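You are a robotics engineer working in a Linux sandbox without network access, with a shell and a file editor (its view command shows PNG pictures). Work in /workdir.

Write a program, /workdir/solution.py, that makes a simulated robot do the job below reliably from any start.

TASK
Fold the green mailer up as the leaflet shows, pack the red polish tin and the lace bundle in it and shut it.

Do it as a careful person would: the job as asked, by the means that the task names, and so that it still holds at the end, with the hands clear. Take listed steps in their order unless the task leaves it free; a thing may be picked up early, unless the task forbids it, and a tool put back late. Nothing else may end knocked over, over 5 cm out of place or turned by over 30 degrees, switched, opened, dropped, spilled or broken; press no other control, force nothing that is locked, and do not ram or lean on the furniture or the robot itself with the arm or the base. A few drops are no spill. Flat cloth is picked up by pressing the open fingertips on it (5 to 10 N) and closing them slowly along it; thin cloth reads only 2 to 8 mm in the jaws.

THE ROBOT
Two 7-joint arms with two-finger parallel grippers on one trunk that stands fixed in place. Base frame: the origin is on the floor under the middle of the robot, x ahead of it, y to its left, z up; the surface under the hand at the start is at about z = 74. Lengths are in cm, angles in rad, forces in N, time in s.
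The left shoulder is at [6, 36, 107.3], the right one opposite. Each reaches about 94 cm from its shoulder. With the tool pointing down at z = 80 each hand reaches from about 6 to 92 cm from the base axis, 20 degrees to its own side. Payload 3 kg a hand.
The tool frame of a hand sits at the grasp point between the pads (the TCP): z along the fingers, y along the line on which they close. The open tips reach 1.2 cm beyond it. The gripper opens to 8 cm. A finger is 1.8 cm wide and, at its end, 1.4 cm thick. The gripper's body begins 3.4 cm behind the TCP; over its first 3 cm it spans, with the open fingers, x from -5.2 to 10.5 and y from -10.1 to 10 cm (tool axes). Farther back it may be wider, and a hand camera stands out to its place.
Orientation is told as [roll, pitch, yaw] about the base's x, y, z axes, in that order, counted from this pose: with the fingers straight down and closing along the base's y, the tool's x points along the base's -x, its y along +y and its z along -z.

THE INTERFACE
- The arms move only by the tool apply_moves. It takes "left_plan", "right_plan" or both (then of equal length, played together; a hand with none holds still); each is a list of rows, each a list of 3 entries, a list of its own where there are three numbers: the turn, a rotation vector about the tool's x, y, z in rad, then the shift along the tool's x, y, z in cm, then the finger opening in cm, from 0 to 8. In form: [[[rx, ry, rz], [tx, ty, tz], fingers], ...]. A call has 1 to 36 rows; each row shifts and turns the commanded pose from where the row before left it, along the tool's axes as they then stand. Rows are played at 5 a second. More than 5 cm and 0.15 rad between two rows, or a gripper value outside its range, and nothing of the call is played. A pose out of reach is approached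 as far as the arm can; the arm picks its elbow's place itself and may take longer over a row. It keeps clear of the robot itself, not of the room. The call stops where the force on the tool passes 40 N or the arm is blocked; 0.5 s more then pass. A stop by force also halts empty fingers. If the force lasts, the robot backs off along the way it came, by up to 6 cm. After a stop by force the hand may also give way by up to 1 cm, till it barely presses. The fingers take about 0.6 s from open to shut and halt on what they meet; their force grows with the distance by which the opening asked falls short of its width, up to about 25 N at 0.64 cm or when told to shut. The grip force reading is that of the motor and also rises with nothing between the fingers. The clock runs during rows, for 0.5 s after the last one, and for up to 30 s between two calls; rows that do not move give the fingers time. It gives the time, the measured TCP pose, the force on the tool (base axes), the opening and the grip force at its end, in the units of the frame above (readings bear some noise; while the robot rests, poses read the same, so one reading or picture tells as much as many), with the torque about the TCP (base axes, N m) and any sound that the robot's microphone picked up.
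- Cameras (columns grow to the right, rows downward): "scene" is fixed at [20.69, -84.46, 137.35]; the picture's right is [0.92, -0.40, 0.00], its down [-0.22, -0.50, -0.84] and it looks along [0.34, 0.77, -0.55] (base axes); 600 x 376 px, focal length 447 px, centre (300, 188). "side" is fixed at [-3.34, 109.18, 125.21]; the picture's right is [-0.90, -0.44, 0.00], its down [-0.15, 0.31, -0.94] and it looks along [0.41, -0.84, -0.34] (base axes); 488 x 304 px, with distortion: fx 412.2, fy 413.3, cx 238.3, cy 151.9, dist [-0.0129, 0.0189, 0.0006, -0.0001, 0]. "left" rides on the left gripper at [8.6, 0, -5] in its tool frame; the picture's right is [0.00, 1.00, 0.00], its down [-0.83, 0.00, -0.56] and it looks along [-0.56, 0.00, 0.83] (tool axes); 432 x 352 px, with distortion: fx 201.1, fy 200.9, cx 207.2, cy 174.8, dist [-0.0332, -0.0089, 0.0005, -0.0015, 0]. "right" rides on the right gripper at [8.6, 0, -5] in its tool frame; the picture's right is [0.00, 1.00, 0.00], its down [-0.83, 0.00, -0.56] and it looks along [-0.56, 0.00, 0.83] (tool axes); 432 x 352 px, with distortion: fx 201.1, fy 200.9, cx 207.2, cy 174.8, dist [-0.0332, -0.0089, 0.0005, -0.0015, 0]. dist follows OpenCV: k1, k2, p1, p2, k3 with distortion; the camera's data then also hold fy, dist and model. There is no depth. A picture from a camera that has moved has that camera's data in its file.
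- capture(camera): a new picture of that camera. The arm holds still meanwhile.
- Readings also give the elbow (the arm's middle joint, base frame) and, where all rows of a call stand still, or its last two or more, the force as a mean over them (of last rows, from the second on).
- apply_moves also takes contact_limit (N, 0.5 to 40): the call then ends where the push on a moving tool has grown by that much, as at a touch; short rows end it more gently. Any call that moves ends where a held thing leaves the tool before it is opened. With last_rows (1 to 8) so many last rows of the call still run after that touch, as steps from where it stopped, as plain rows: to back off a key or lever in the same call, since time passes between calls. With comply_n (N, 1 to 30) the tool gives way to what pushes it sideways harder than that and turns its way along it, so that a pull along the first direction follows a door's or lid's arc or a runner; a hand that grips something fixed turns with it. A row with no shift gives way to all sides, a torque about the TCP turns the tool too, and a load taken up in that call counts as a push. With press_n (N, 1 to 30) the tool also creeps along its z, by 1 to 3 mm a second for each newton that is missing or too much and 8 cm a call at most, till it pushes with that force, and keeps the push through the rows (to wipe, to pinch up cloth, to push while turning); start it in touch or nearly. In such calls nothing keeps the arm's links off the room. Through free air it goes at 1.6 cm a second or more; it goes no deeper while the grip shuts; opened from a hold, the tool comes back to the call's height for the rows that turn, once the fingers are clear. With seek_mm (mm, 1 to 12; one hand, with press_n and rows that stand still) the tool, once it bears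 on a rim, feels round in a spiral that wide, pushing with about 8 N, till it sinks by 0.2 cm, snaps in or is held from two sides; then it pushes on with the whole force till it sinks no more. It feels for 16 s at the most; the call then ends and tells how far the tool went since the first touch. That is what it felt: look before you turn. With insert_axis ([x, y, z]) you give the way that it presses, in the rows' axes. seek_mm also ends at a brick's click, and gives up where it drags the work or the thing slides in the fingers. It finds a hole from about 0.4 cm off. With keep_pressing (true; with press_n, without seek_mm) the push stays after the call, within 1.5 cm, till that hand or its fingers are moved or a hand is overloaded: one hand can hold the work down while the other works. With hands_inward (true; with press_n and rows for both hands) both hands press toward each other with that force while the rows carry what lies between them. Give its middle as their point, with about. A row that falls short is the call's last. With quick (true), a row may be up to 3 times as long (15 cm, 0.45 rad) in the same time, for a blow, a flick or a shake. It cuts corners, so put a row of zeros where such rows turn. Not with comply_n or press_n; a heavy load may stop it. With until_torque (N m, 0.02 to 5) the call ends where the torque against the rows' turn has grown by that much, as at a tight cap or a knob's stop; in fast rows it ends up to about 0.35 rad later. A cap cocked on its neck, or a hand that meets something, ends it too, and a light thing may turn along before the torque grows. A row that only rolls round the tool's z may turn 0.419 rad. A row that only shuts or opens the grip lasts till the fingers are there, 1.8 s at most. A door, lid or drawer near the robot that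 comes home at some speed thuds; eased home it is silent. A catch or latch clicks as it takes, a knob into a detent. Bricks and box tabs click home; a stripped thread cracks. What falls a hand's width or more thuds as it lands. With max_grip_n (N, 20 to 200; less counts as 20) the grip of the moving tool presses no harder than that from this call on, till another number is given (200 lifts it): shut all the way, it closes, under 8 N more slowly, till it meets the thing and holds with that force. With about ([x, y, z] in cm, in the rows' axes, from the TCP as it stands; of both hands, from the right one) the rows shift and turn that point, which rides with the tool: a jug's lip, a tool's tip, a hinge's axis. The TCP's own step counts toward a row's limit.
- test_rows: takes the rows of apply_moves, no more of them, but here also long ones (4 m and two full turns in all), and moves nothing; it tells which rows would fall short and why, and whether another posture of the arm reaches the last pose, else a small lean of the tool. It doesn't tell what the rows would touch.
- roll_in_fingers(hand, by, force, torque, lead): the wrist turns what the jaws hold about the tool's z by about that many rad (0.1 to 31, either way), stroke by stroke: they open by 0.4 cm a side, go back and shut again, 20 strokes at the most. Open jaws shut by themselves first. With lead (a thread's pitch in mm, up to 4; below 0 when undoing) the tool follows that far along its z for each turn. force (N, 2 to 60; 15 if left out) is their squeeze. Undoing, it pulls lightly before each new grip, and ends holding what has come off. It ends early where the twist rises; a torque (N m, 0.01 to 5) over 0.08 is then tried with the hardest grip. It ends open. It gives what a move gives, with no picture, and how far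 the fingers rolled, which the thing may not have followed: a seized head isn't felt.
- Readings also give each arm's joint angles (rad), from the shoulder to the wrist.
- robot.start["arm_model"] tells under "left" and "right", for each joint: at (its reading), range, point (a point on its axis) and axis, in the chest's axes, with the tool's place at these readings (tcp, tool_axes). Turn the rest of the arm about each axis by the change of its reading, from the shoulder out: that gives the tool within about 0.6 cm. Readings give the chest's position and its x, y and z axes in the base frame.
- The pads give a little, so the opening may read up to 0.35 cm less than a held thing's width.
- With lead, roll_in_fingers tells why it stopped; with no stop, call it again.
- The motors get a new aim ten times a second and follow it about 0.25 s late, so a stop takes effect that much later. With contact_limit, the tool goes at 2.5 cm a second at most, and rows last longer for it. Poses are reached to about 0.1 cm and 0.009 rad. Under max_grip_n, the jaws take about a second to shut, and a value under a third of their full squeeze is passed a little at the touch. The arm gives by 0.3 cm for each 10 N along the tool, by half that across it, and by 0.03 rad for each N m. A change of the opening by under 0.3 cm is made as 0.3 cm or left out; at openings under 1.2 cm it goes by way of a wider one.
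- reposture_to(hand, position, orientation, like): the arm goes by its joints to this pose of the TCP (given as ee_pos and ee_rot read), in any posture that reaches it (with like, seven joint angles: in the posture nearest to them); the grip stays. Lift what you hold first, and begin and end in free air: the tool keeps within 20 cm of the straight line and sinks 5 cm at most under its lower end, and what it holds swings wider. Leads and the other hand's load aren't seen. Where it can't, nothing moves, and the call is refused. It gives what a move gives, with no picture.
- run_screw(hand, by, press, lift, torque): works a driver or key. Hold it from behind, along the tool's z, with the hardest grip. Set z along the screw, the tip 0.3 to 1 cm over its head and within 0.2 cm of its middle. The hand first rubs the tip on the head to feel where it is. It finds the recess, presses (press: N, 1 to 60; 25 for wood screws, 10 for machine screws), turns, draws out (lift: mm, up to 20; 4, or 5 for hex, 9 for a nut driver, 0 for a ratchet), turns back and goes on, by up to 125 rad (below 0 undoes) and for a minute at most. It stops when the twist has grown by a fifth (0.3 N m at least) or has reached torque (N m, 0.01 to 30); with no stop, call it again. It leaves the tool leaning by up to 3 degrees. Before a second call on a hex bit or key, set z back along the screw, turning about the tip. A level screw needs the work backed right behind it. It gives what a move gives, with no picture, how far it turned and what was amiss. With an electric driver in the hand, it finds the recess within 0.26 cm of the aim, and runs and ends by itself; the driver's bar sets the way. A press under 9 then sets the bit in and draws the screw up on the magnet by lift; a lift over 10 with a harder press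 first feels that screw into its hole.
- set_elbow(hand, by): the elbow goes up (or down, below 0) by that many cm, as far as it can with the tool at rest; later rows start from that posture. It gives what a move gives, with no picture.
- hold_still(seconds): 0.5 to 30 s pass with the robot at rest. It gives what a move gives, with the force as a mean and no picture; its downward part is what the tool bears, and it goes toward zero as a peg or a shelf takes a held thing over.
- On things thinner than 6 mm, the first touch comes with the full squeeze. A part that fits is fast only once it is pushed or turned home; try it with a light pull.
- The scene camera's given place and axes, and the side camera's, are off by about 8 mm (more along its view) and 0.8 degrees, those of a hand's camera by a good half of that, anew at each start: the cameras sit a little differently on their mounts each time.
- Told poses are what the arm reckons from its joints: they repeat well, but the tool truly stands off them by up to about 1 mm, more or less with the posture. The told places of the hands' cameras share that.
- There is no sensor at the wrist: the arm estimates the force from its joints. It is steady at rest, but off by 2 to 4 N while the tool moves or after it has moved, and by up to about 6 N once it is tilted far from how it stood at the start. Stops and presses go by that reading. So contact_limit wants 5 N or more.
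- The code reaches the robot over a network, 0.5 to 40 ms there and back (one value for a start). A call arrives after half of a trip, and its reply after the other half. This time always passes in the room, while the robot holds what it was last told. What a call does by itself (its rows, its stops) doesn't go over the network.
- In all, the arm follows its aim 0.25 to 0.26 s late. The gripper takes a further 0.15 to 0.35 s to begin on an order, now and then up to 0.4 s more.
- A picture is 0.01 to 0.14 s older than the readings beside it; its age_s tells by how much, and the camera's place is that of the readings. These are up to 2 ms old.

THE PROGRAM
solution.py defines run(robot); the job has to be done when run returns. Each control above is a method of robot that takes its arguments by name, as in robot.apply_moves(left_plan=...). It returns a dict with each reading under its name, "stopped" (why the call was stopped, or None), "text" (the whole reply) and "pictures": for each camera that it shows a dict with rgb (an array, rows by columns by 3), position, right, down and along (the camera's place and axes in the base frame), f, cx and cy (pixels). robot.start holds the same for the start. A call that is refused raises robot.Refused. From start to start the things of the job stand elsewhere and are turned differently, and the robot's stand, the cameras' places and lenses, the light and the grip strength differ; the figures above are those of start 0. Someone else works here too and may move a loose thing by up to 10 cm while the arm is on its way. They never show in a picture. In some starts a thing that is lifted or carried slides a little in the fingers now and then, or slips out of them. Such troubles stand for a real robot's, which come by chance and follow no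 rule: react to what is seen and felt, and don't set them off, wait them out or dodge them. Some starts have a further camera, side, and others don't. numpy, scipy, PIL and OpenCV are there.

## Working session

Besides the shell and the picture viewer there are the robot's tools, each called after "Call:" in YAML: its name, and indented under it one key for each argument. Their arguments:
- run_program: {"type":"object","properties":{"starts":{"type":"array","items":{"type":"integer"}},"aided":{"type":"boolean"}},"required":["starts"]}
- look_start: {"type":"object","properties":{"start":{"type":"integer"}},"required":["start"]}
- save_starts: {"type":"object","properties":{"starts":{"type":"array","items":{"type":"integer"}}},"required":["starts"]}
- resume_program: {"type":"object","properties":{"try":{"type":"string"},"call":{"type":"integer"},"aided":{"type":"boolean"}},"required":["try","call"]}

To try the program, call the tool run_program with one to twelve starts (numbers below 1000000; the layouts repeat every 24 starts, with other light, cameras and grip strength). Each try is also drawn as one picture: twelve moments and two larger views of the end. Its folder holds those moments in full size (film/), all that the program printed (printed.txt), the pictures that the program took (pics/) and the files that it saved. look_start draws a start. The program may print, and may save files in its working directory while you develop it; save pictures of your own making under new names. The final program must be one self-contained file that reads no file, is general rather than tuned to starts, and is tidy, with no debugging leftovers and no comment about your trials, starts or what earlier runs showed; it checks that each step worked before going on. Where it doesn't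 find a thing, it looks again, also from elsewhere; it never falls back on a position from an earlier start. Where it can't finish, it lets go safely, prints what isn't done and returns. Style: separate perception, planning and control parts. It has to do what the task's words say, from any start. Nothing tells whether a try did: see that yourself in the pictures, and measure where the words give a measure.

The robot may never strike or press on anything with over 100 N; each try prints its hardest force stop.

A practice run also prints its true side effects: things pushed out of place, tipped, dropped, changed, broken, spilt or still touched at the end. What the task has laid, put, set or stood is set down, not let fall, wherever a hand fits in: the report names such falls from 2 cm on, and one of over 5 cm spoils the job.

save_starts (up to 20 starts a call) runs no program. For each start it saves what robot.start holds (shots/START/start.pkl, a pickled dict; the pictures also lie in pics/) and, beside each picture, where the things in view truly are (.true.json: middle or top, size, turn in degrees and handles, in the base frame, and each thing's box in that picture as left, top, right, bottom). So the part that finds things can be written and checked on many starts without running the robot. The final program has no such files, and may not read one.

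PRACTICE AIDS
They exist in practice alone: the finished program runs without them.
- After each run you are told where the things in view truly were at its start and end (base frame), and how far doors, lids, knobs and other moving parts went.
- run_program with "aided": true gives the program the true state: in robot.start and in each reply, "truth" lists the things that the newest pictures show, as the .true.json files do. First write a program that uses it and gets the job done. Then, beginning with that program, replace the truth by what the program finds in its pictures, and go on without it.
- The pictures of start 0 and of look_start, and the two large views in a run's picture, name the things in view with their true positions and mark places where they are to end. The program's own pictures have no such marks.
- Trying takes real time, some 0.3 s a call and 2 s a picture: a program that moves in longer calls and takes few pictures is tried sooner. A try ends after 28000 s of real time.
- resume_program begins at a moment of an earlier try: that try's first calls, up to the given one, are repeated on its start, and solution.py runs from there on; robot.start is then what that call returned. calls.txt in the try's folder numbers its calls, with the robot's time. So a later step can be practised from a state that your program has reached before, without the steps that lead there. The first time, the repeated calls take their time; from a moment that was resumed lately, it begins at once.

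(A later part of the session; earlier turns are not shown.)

View /workdir/tmp/a.png

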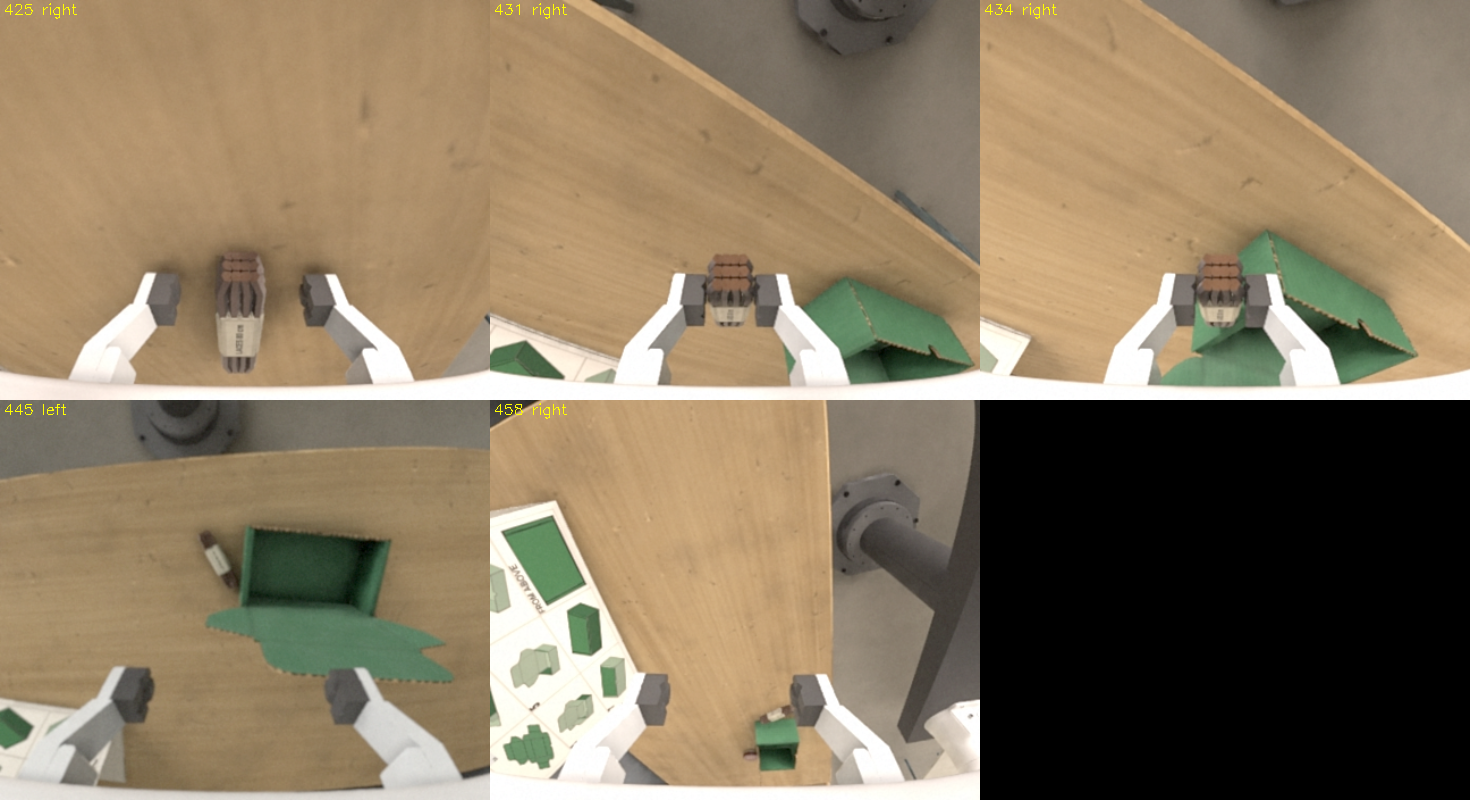

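```bash
cd /workdir && ls && wc -l src/*
```

```text
__pycache__
bak
dev
old
pics
runs
shots
solution.py
src
start0
tmp
  194 src/a_base.py
   57 src/b_model.py
   28 src/c_site.py
  324 src/c_zeyes.py
  104 src/d_arm.py
  267 src/e_fold.py
  274 src/f_place.py
  137 src/g_hands.py
  584 src/h_job.py
 1969 total
```

```bash
cd /workdir && cat src/h_job*
```

```text
# =============================================================================== control: the job

class Job:
    """The steps of the job. Each takes hold as it needs to, so that it can be tried again."""

    TRIES = 4

    def __init__(self, robot):
        self.hands = Hands(robot)
        self.eyes = Eyes(robot)
        self.planner, self.places = None, {}
        self.holding = {LEFT: None, RIGHT: None}
        self.handle_ways = []
        self.packed, self.trail = [], []

    @property
    def box(self):
        return self.eyes.box

    def angle(self, name):
        return self.eyes.angles[name]

    def steps(self):
        """(what it achieves, how to do it, whether it is done)"""
        steps = [
            ("find the things", self.survey, lambda: self.planner),
            ("break the back crease", self.stroke_back_wall, lambda: self.angle(BACK) > 15),
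            ("raise the front wall", self.raise_front_wall, lambda: self.angle(FRONT) > 35),
            ("raise the back wall", self.raise_back_wall, lambda: self.angle(BACK) > 78)]
        for side in (1, -1):
            steps += [(f"fold the {HAND_ON[side]} ears in", lambda s=side: self.fold_ears(s),
                       lambda s=side: min(self.angle(FRONT_EAR[s]), self.angle(BACK_EAR[s])) > 60),
                      (f"lock the {HAND_ON[side]} wall", lambda s=side: self.fold_side(s),
                       lambda s=side: self.angle(OUTER[s]) > 83 and self.angle(RIDGE[s]) + self.angle(INNER[s]) > 165)]
        steps += [(f"pack the {name}", lambda n=name: self.pack(n), lambda n=name: n in self.packed)
                  for name in (LACE, TIN)]
        steps += [("fold the tuck flap", self.fold_flap, lambda: self.angle(FLAP) > 35)]
        steps += [(f"fold the {HAND_ON[side]} wing", lambda s=side: self.fold_wing(s),
                   lambda s=side: self.angle(WING[s]) > 86) for side in (1, -1)]
        return steps + [("shut the lid", self.shut_lid, lambda: self.angle(TOP) > 85)]

    def run(self):
        steps = self.steps()
        for i, (goal, action, done) in enumerate(steps):
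            if not self.achieve(goal, action, done):
                print("Not done:", ", ".join(step[0] for step in steps[i:]))
                break
        else:
            print("The mailer is folded, packed and shut.")
        self.let_go()

    def achieve(self, goal, action, done):
        for _ in range(self.TRIES):
            try:
                action()
                if done():
                    return True
                print(f"Trying to {goal}: it did not hold.")
            except Failure as failure:
                print(f"Trying to {goal}: {failure}.")
                self.let_go()
        return False

    # ------------------------------------------------------------------------- looking and holding

    def shoot(self, hand):
        return self.eyes.shoot(hand, self.hands.opening(hand))

    def view(self, hand, pose):
        self.hands.fly(hand, [pose])
        self.hands.move(hand, pose, 4.5)
        return self.shoot(hand)

    def views(self, hand, poses):
        """Pictures from those of some poses that the hand can get to."""
        for pose in poses:
            try:
                yield self.view(hand, pose)
            except Failure:
                self.hands.park(hand)

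    def measure(self, *doubtful):
        self.eyes.track([self.shoot(hand) for hand in OTHER], doubtful)

    def look(self, hand, *doubtful):
        """Measures the mailer with a free hand at its usual place of view."""
        self.hands.fly(hand, [viewing(self.box, hand, 6.0 if self.angle(BACK) < 60 else 0.0)])
        self.measure(*doubtful)

    def survey(self):
        eyes, close = self.eyes, []
        self.let_go()
        wide = [picture for hand in OTHER for picture in self.views(hand, overviews(hand)[1::-1])]
        eyes.find_site(wide)
        eyes.find_mailer(wide)
        planner = Planner(self.hands.arm, eyes.site)
        for hand in OTHER:
            self.hands.park(OTHER[hand])
            poses = [pose for pose in calibration_views(self.box, hand) if planner.ease([(hand, [pose])]) > 0.1]
            close += itertools.islice(self.views(hand, poses), 5)
        require(eyes.calibrate(close + wide), "the views of the blank do not agree")
        eyes.find_site(wide)
        for name in (TIN, LACE):
            if not eyes.find(name, wide + close):
                self.search(name)
        planner, place, self.places = Planner(self.hands.arm, eyes.site), self.box, {}
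        for stage in STAGES:
            place = self.places[stage] = planner.place(stage, place)
        self.planner = planner

    def release(self, hand):
        """Opens a hand a little, draws it back and parks it."""
        if self.holding[hand] in WIDTH:
            self.put_back(hand)
        hands, self.holding[hand] = self.hands, None
        if hands.aim[hand].hull()[:, 2].min() < OVERHEAD - 3.0:
            pose = hands.aim[hand].opened(max(3.0, min(8.0, hands.opening(hand) + 0.7)))
            hands.play(hand, [pose] * 3 + [pose.backed(4.5)], 1.0)
        hands.park(hand)

    def let_go(self):
        for hand in sorted(OTHER, key=lambda hand: self.holding[hand] is not None):
            self.release(hand)

    def take(self, hand, grip, what, further, opening=4.0):
        """Comes astride a standing panel along the fingers and pinches it, in a posture that suits a further path."""
        hands, astride = self.hands, grip.opened(opening)
        hands.fly(hand, [astride.backed(5.0), grip] + further)
        hands.move(hand, astride.backed(5.0))
        hands.move(hand, astride, 1.0)
        hands.pinch(hand, grip, what)

    def bear_on(self, hand, pose, newtons):
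        """Holds the flat blank down with the finger tips."""
        self.hands.move(hand, pose.raised(0.8), 1.0)
        self.hands.tare(hand)
        self.hands.move(hand, pose, 0.2)
        self.hands.press(hand, newtons)
        self.holding[hand] = "base"

    def drag(self, hand, frames):
        """Slides the mailer through some frames by what the hand holds of it."""
        box, grip = self.box, self.hands.aim[hand]
        if frames and box.distance(frames[-1]) > 2.0:
            path = [box.carried(grip.raised(0.4), frame) for frame in [box] + frames]
            self.hands.move(hand, path + [box.carried(grip, frames[-1])], 1.5, 4.0)
            self.eyes.box = frames[-1]
            self.hands.check_hold(hand, "mailer")

    def drag_to(self, hand, stage):
        self.drag(hand, self.planner.route(self.box, self.places[stage], self.eyes.angles))

    # --------------------------------------------------------------------------- front and back walls

    def hold_handle(self, stage):
        """Has the right hand hold the blank by its right inner wall, at the place for a stage."""
        for _ in range(7):
            if self.holding[RIGHT] == "handle":
                return self.drag_to(RIGHT, stage)
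            self.let_go()
            self.look(LEFT if self.box.origin[1] > 0 else RIGHT, INNER[1], INNER[-1])
            way, route = self.planner.next_haul(self.box, self.places[stage], self.eyes.angles, self.handle_ways)
            self.make_room(stage, route, way)
            self.handle_ways.append(way)
            self.take_handle(*way)
            self.handle_ways.remove(way)
            self.drag(way[0], route)
            if way[:3] == HOLDS[0] and route[-1].distance(self.places[stage]) < 0.1:
                self.holding[RIGHT] = "handle"
        raise Failure("the blank did not get to its place")

    def take_handle(self, hand, side, *cameras):
        hands, holder = self.hands, OTHER[hand]
        fold = HandleFold(self.box, side, *cameras)
        hands.park(hand)
        hands.fly(holder, [fold.holder])
        hands.fly(hand, [fold.start, fold.grip])
        hands.move(hand, fold.start.raised(12.0))
        for _ in range(3):
            hands.move(holder, fold.holder.raised(2.5))
            seen = self.box
            self.measure()
            require(self.box.distance(seen) < 3.0, "the blank has been moved")
            fold = HandleFold(self.box, side, *cameras)
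            if self.box.distance(seen) < 0.5:
                break
        self.bear_on(holder, fold.holder, 14.0)
        self.measure()
        fold = HandleFold(self.box, side, *cameras)
        if panel_faces(self.eyes.angles)[INNER[side]][1, :, 2].max() < 1.3:
            self.lift_edge(hand, fold)
        else:
            hands.move(hand, fold.hook[0])
            hands.move(hand, fold.hook[1:], 0.6)
        hands.move(hand, fold.close, 0.7)
        hands.pinch(hand, fold.grip, INNER[side])
        self.holding[hand] = "blank"
        self.eyes.expect({OUTER[side]: 5, RIDGE[side]: 18, INNER[side]: 30})
        hands.move(holder, hands.aim[holder].backed(5.0))
        self.release(holder)

    def lift_edge(self, hand, fold):
        """The first stroke finds the edge and leaves it ajar; the second gets the pad under it."""
        hands = self.hands
        hands.move(hand, fold.start, 1.5)
        hands.tare(hand)
        hands.move(hand, [fold.at(0.9, 0.3), fold.at(0.9, -0.2), fold.at(0.9, -0.2)], 0.15)
        floor = fold.cut.felt(hands.measured(hand), 8.0)[1] - 0.08
        hands.move(hand, [fold.at(0.9, floor), fold.at(-0.4, floor)], 0.2)
        hands.move(hand, [fold.at(-0.45, 0.6), fold.at(-0.6, 1.5)], 0.4)
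        edge = fold.cut.felt(hands.measured(hand), 8.0)[0] - fold.EDGE
        hands.move(hand, [fold.at(edge + 0.8, 1.5), fold.at(edge + 0.8, floor)], 0.5)
        hands.press(OTHER[hand], 20.0)
        hands.move(hand, fold.at(edge - 0.18, floor), 0.2)
        hands.move(hand, [pose.shifted(edge * fold.cut.box.rot @ fold.cut.out) for pose in fold.rise], 0.5)

    def stroke_back_wall(self):
        """Tilts the blank so that a pad gets under the tuck flap, and swings lid and back wall up once."""
        hands = self.hands
        self.hold_handle("stroke")
        self.look(LEFT)
        fold, grip = BackFold(self.box), hands.aim[RIGHT]
        hands.fly(LEFT, [fold.start] + fold.stroke)
        hands.move(LEFT, [fold.start.raised(3.0), fold.start], 2.5)
        hands.tare(RIGHT)
        hands.move(RIGHT, fold.tilt(grip), 0.7, 2.0)
        hands.move(LEFT, fold.stroke[0], 0.7)
        hands.move(RIGHT, grip, 0.4, 1.5)
        hands.press(RIGHT, 15.0, 2.0)
        hands.move(LEFT, fold.stroke[1:], 1.5)
        hands.move(LEFT, fold.unhook, 2.0)
        hands.move(RIGHT, grip)
        hands.bearing[RIGHT] = 0.0
        self.eyes.expect({BACK: 33})
        self.look(LEFT, BACK)

    def raise_front_wall(self):
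        hands = self.hands
        self.hold_handle("front")
        self.look(LEFT)
        fold, grip = FrontFold(self.box), hands.aim[RIGHT]
        ready = fold.catch.opened(5.0)
        hands.fly(LEFT, [ready.backed(6.0), fold.catch] + fold.lower + fold.fold)
        hands.move(RIGHT, [fold.tilt(grip, deg) for deg in range(6, fold.TILT + 1, 6)], 1.0, 3.0)
        try:
            hands.move(LEFT, ready.backed(6.0))
            hands.move(LEFT, ready, 1.0)
            hands.pinch(LEFT, fold.catch, FRONT)
        except Failure:
            self.release(LEFT)
            hands.move(RIGHT, [fold.tilt(grip, deg) for deg in range(fold.TILT, -1, -6)], 1.0, 3.0)
            raise
        hands.move(RIGHT, fold.retreat(hands.aim[RIGHT]), 2.0)
        self.holding = {LEFT: FRONT, RIGHT: None}
        hands.move(LEFT, fold.lower, 1.0)
        hands.move(LEFT, fold.fold + fold.fold[-2::-1] + [fold.at(60)])
        self.eyes.expect({FRONT: 57, OUTER[-1]: 2, RIDGE[-1]: 11, INNER[-1]: 23})
        self.drag_to(LEFT, "back")
        free = hands.aim[LEFT].opened(4.0)
        hands.move(LEFT, [free] * 3 + [free.backed(5.0)])
        self.holding[LEFT] = None
        self.look(LEFT, FRONT)

    def raise_back_wall(self):
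        """Presses the back wall far over, so that it springs back to upright."""
        hands = self.hands
        self.look(LEFT, BACK)
        holder = BackFold(self.box).holder
        hands.fly(RIGHT, [holder])
        hands.move(RIGHT, holder.raised(5.0))
        self.bear_on(RIGHT, holder, 16.0)
        self.eyes.expect({OUTER[-1]: 0, RIDGE[-1]: 0, INNER[-1]: 0})
        self.measure()
        fold = BackFold(self.box)
        begin = self.angle(BACK) + 0.7 * self.angle(TOP) - 13.0
        path, swing, slide = fold.path(begin), fold.swing(begin), fold.slide()
        hands.fly(LEFT, path)
        hands.move(LEFT, path[0])
        hands.tare(LEFT)
        self.eyes.expect({BACK: 90})
        hands.move(LEFT, swing, 2.0)
        hands.move(LEFT, slide, 1.2)
        for deg in (*range(144, 160, 5), *range(162, 185, 2)):
            if hands.play(LEFT, fold.push(fold.PRESS, deg), 0.25) or np.linalg.norm(hands.force(LEFT)) > 34.0:
                break
            if fold.angle_felt(hands.measured(LEFT)) > 160.0:
                break
        hands.move(LEFT, [fold.push(fold.PRESS, back) for back in range(deg - 8, 132, -8)] + slide[-1:], 0.7)
        hands.move(LEFT, slide[::-1] + [fold.push(fold.LEVER - 1.8, deg) for deg in range(126, 66, -6)]
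                   + [fold.push(fold.LEVER + 3.0, 70)])
        hands.move(RIGHT, hands.aim[RIGHT].backed(8.0), 2.0)
        self.release(RIGHT)
        self.eyes.expect({BACK_EAR[1]: -25, BACK_EAR[-1]: -25, RIDGE[-1]: 6, INNER[-1]: 8})
        self.look(LEFT, BACK)

    # ------------------------------------------------------------------------------------ side walls

    def hold_front(self, hand, stage):
        """Has a hand hold the front wall upright, at the place for a stage."""
        hands = self.hands
        if self.holding[hand] != FRONT:
            self.let_go()
            self.look(hand, FRONT)
            self.make_room(stage)
            deg = min(self.angle(FRONT), 90.0)
            upright = [front_grip(self.box, hand, at) for at in np.linspace(deg, 90.0, 5)]
            self.take(hand, upright[0], FRONT, upright + [front_grip(self.places[stage], hand)])
            self.holding[hand] = FRONT
            hands.move(hand, upright)
            self.eyes.expect({FRONT: 90})
        self.drag_to(hand, stage)

    def fold_ears(self, side):
        hands, hand = self.hands, HAND_ON[side]
        self.hold_front(OTHER[hand], side)
        self.look(hand)
        if self.angle(BACK_EAR[side]) < 40:
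            self.sweep(hand, *back_ear_hook(self.box, side, self.angle(BACK_EAR[side])))
            self.eyes.expect({BACK_EAR[side]: 55})
        self.sweep(hand, *ear_sweep(self.box, side, False))
        self.sweep(hand, *ear_sweep(self.box, side, True))
        self.eyes.expect({FRONT_EAR[side]: 82, BACK_EAR[side]: 80})
        self.look(hand, BACK, FRONT_EAR[side], BACK_EAR[side])

    def sweep(self, hand, way_in, way_out):
        self.hands.fly(hand, way_in)
        self.hands.move(hand, way_in[0])
        self.hands.move(hand, way_in[1], 1.5)
        self.hands.move(hand, way_in[2:], 0.8)
        self.hands.move(hand, way_out, 1.2)

    def right_back_wall(self, hand):
        """The side walls lock only with the back wall upright, and pass the lid only if it doesn't lean forward."""
        for harder in (0.0, 1.5, 3.0):
            lid, nudge = self.angle(BACK) + 0.5 * self.angle(TOP), lid_nudge(self.box, SIDE_OF[hand])
            astride = nudge(panel_faces(self.eyes.angles)[FLAP][..., 0].mean() + 4.0)
            if lid > 92.0 or self.angle(BACK) < 86.5 - harder:
                goal = nudge(15.2 + harder if lid > 92.0 else 5.0 - harder)
                self.hands.fly(hand, [astride, goal])
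                self.hands.move(hand, [astride, goal, nudge(10.0)], 1.0)
                self.eyes.expect({BACK: 88})
                self.look(hand, BACK)

    def fold_side(self, side):
        hands, hand, holder = self.hands, HAND_ON[side], HAND_ON[-side]
        creases = OUTER[side], RIDGE[side], INNER[side]
        self.hold_front(holder, side)
        self.look(hand, *creases)
        self.right_back_wall(hand)
        fold = SideFold(self.box, side)
        wall, ridge, inner = (self.angle(crease) for crease in creases)
        if ridge + inner > 70.0:
            scoop = fold.scoop(wall)
            hands.fly(hand, scoop + fold.roll)
            hands.move(hand, scoop[0])
            hands.move(hand, scoop[1:], 0.7)
        else:
            if wall < 15.0:
                self.take_side(hand, fold)
            else:
                self.take(hand, fold.pinch(0.2, wall + ridge + inner, wall, ridge), INNER[side], fold.path())
            self.eyes.expect(dict(zip(creases, (22, 10, 35))))
            hands.move(hand, fold.lift(wall * (wall >= 15.0)), 1.5)
            hands.check_hold(hand, INNER[side])
            hands.move(hand, fold.bend + fold.straddle, 0.6)
        self.eyes.expect(dict(zip(creases, (30, 18, 75))))
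        self.eyes.hope({name: 90 for name in (*creases, FRONT_EAR[side], BACK_EAR[side], BACK)})
        hands.move(hand, [pose for pose in fold.roll for _ in range(3)], 0.4)
        self.lock_side(hand, fold.clamp)
        self.look(hand, *creases)

    def take_side(self, hand, fold):
        """Tilts the box so that a pad gets under its flat side, pinches the inner wall and creases it."""
        hands, side, holder = self.hands, SIDE_OF[hand], OTHER[hand]
        grip = hands.aim[holder]
        hands.fly(hand, fold.path())
        hands.move(hand, [fold.hook[0].raised(3.0), fold.hook[0]], 2.5)
        pivot, tilt = (SIDE_EDGE, 8.0) if side > 0 else (BASE_Y + AXIS, 11.0)
        hands.move(holder, self.box.tilted(grip, 90 * side, -pivot, tilt), 1.0, 3.0)
        hands.move(hand, fold.hook[1], 1.0)
        hands.move(holder, grip, 1.0, 3.0)
        hands.move(hand, fold.close, 1.0)
        hands.pinch(hand, fold.grip, INNER[side])
        hands.move(hand, fold.crease, 1.0)

    def lock_side(self, hand, clamp):
        """Squeezes the rolled wall flat and presses it down with the palm until its tabs click."""
        hands = self.hands
        hands.clicked = False
        for _ in range(4):
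            hands.move(hand, [clamp.opened(1.5)] + [clamp.opened(0.0)] * 6, 0.3)
            require(hands.opening(hand) > 2.5 * CARD, "the wall did not roll over")
            hands.move(hand, [clamp] * 5)
            hands.tare(hand)
            hands.bear_down(hand, clamp, 30.0, until_click=True)
            if hands.clicked:
                break
            hands.play(hand, [hands.aim[hand].opened(2.0)] * 3)
            hands.move(hand, clamp.opened(2.0), 0.3)
        hands.play(hand, [hands.aim[hand].opened(3.0)] * 4)
        hands.bear_down(hand, clamp, 26.0)
        hands.move(hand, hands.aim[hand].raised(6.0), 1.0)

    # ------------------------------------------------------------------------------------ loose things

    def make_room(self, stage, route=(), way=None):
        """Sets the tin and the lace bundle aside if they lie in the way of a route, this stage or a later one."""
        stages = list(self.places)
        ahead = {later: self.places[later] for later in stages[stages.index(stage):-1]}
        busy = self.planner.busy_points([self.box, *route], ahead, self.eyes.angles, way)
        for name in (LACE, TIN):
            if np.linalg.norm(busy - self.eyes.things[name].origin[:2], axis=1).min() < RADIUS[name] + 2.5:
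                self.set_aside(name, busy, self.places["packing"])

    def set_aside(self, name, busy, box):
        """Moves a loose thing clear of some points, to where it can be packed into a box at this place."""
        things = self.eyes.things
        others = [things[other].world([(*polar((0, 0), 6.0, deg), 0.0) for deg in range(0, 360, 45)])[:, :2]
                  for other in things if other != name and other not in self.packed]
        spot = self.planner.parking(name, things[name], np.vstack([busy] + others), box)
        hand = self.pick(name, lambda hand, grip: parking_way(spot, grip), False)
        self.carry(hand, parking_way(spot, self.hands.aim[hand])[:-1])
        self.set_down(hand, self.hands.aim[hand].raised(0.1 - CARRIED), 1.5)
        things[name] = Frame(*spot[:2], things[name].heading)
        self.find(name, hand)
        self.hands.park(hand)

    def find(self, name, hand):
        """Measures a loose thing with a hand's camera; if it isn't there, looks for it from several places."""
        if not self.eyes.find(name, [self.shoot(hand)]):
            self.search(name)

    def search(self, name):
        self.let_go()
        for hand in sorted(OTHER, key=lambda hand: (hand == LEFT) != (name == TIN)):
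            self.hands.park(OTHER[hand])
            if any(self.eyes.find(name, [picture]) for picture in self.views(hand, overviews(hand))):
                return
        raise Failure(f"the {name} is nowhere to be seen")

    def pick(self, name, way, packing):
        """Grips a loose thing where it is seen at the last moment, with a hand that can take it along a way."""
        hands, things = self.hands, self.eyes.things
        for _ in range(5):
            place = things[name]
            _, hand, style = self.planner.transfer(name, place, way, packing)
            require(hand, f"neither hand can move the {name}")
            grip = grasp(name, place, *style)
            hands.park(OTHER[hand])
            hands.fly(hand, [grip.raised(9.0), grip] + way(hand, grip))
            for height, step, leeway in ((9.0, 4.0, 2.5), (3.0, 2.0, 1.0), (3.0, 2.0, 0.5), (0.0, 0.5, 0.6)):
                stopped = hands.play(hand, grip.raised(height), step, **({} if height else {"contact_limit": 10.0}))
                seen = not stopped and self.eyes.find(name, [self.shoot(hand)])
                if stopped or (height and not seen) or things[name].distance(place, 3.0) > leeway:
                    break
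                place, grip = things[name], grasp(name, things[name], *style)
            else:
                hands.move(hand, [grip] + [grip.opened(0.0)] * 3, max_grip_n=20.0)
                self.holding[hand], self.trail = name, [hands.aim[hand]]
                if self.has_thing(hand):
                    return hand
                self.holding[hand] = None
                hands.set_fingers(hand, grip.opening, max_grip_n=200.0)
            hands.rise(hand)
            self.find(name, hand)
        raise Failure(f"the {name} could not be gripped")

    def has_thing(self, hand):
        return abs(self.hands.opening(hand) - WIDTH[self.holding[hand]]) < 0.8

    def carry(self, hand, path):
        for pose in path:
            why = self.hands.play(hand, pose.opened(0.0), 2.0, 6.0, despite_loss=False)
            require(self.has_thing(hand), f"the {self.holding[hand]} slipped out of the fingers")
            require(not why, f"the {hand} hand was stopped: {why}")
            self.trail.append(self.hands.aim[hand])

    def set_down(self, hand, pose, leeway):
        """Lowers what the hand holds until it touches, and lets go if that is near enough to a pose."""
        hands, name = self.hands, self.holding[hand]
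        hands.play(hand, pose.opened(0.0), 0.4, contact_limit=12.0)
        require(hands.aim[hand].p[2] - pose.p[2] < leeway, f"the {name} met something on its way down")
        free = hands.aim[hand].opened(WIDTH[name] + 0.7)
        hands.play(hand, [free] * 4 + [free.raised(8.0)], 1.0, max_grip_n=200.0)
        self.holding[hand] = None

    def put_back(self, hand):
        """Returns a loose thing along the way that it came."""
        if self.has_thing(hand):
            self.hands.play(hand, self.trail[:0:-1], 2.0, 6.0)
            self.set_down(hand, self.trail[0].raised(0.1), np.inf)
        self.hands.play(hand, [self.hands.aim[hand]], max_grip_n=200.0)

    def look_inside(self):
        """How many things lie in the box, and on which side of it."""
        self.let_go()
        picture = self.view(LEFT, aimed(self.box.origin, self.box.heading + 180.0, 20.0, 38.0))
        self.eyes.track([picture, self.shoot(RIGHT)])
        return self.eyes.contents(picture)

    def pack(self, name):
        if self.holding[LEFT] == FRONT:
            self.drag_to(LEFT, "packing")
        count, taken = self.look_inside()
        if count <= len(self.packed):
            offset = OFFSET[name]

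            def way(hand, grip):
                return packing_way(self.box, name, -taken or SIDE_OF[hand], grip, offset)

            if self.planner.transfer(name, self.eyes.things[name], way, True)[0] < 0.1:
                self.set_aside(name, surroundings(self.box)[:, :2], self.box)
            hand = self.pick(name, way, True)
            grip = self.hands.aim[hand]
            self.carry(hand, way(hand, grip)[:-3])
            here = self.hands.aim[hand]
            held = self.eyes.find(name, [self.shoot(hand)], here.p[2] - grip.p[2], remember=False)
            if held:
                offset = np.clip((here.p - held.origin) @ here.rot[:, 0], offset - 1.0, offset + 1.0)
            self.carry(hand, way(hand, grip)[-3:-2])
            self.measure()
            self.carry(hand, way(hand, grip)[-3:-1])
            self.set_down(hand, way(hand, grip)[-1], 0.7)
            count, _ = self.look_inside()
        if count > len(self.packed):
            self.packed.append(name)

    # --------------------------------------------------------------------------------------------- lid

    def hold_side(self, hand):
        if self.holding[hand] != "side":
            self.let_go()
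            self.look(hand)
            self.take(hand, side_grip(self.box, hand), "side wall", [side_grip(self.places["closing"], hand)], 3.5)
            self.holding[hand] = "side"
        self.drag_to(hand, "closing")

    def fold_flap(self):
        hands = self.hands
        self.hold_side(RIGHT)
        self.look(LEFT, FLAP)
        begin = self.angle(FLAP)
        grip = flap_grip(self.box, self.angle(BACK) - 90.0 + self.angle(TOP), begin)
        fold = [flap_grip(self.box, 0.0, deg) for deg in np.arange(108.0, begin, -8.0)[::-1]]
        self.take(LEFT, grip, FLAP, fold)
        self.eyes.expect({FLAP: 50})
        hands.move(LEFT, fold, 1.0, 8.0)
        hands.move(LEFT, fold[:-9:-1])
        free = hands.aim[LEFT].opened(4.0)
        hands.move(LEFT, [free] * 3 + [free.backed(9.0)])
        self.look(LEFT, FLAP)

    def fold_wing(self, side):
        hands, hand = self.hands, HAND_ON[side]
        self.hold_side(OTHER[hand])
        self.look(hand, WING[side])
        push, straddle, squeeze = wing_fold(self.box, side)
        hands.fly(hand, push + straddle + squeeze)
        hands.move(hand, push[0])
        self.eyes.expect({WING[side]: 95})
        hands.move(hand, push[1:] + straddle, 0.7)
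        hands.move(hand, [pose for pose in squeeze for _ in range(3)], 0.5)
        hands.move(hand, squeeze[-2::-1] + straddle[-1:], 0.7)
        hands.move(hand, straddle[-1].backed(6.0))
        self.look(hand, WING[side])

    def shut_lid(self):
        hands = self.hands
        self.let_go()
        self.look(LEFT, TOP)
        steer, lower = lid_tuck(self.box)
        hands.fly(LEFT, steer + lower)
        hands.move(LEFT, steer[0])
        hands.tare(LEFT)
        self.eyes.expect({TOP: 90, FLAP: 90, WING[1]: 90, WING[-1]: 90})
        hands.move(LEFT, [pose for pose in steer[1:] for _ in range(2)], 0.6)
        hands.move(LEFT, lower, 0.4)
        hands.bear_down(LEFT, lower[-1], 18.0)
        hands.move(LEFT, hands.aim[LEFT].raised(1.5), 0.3)
        self.look(LEFT, TOP)


def run(robot):
    Job(robot).run()
```

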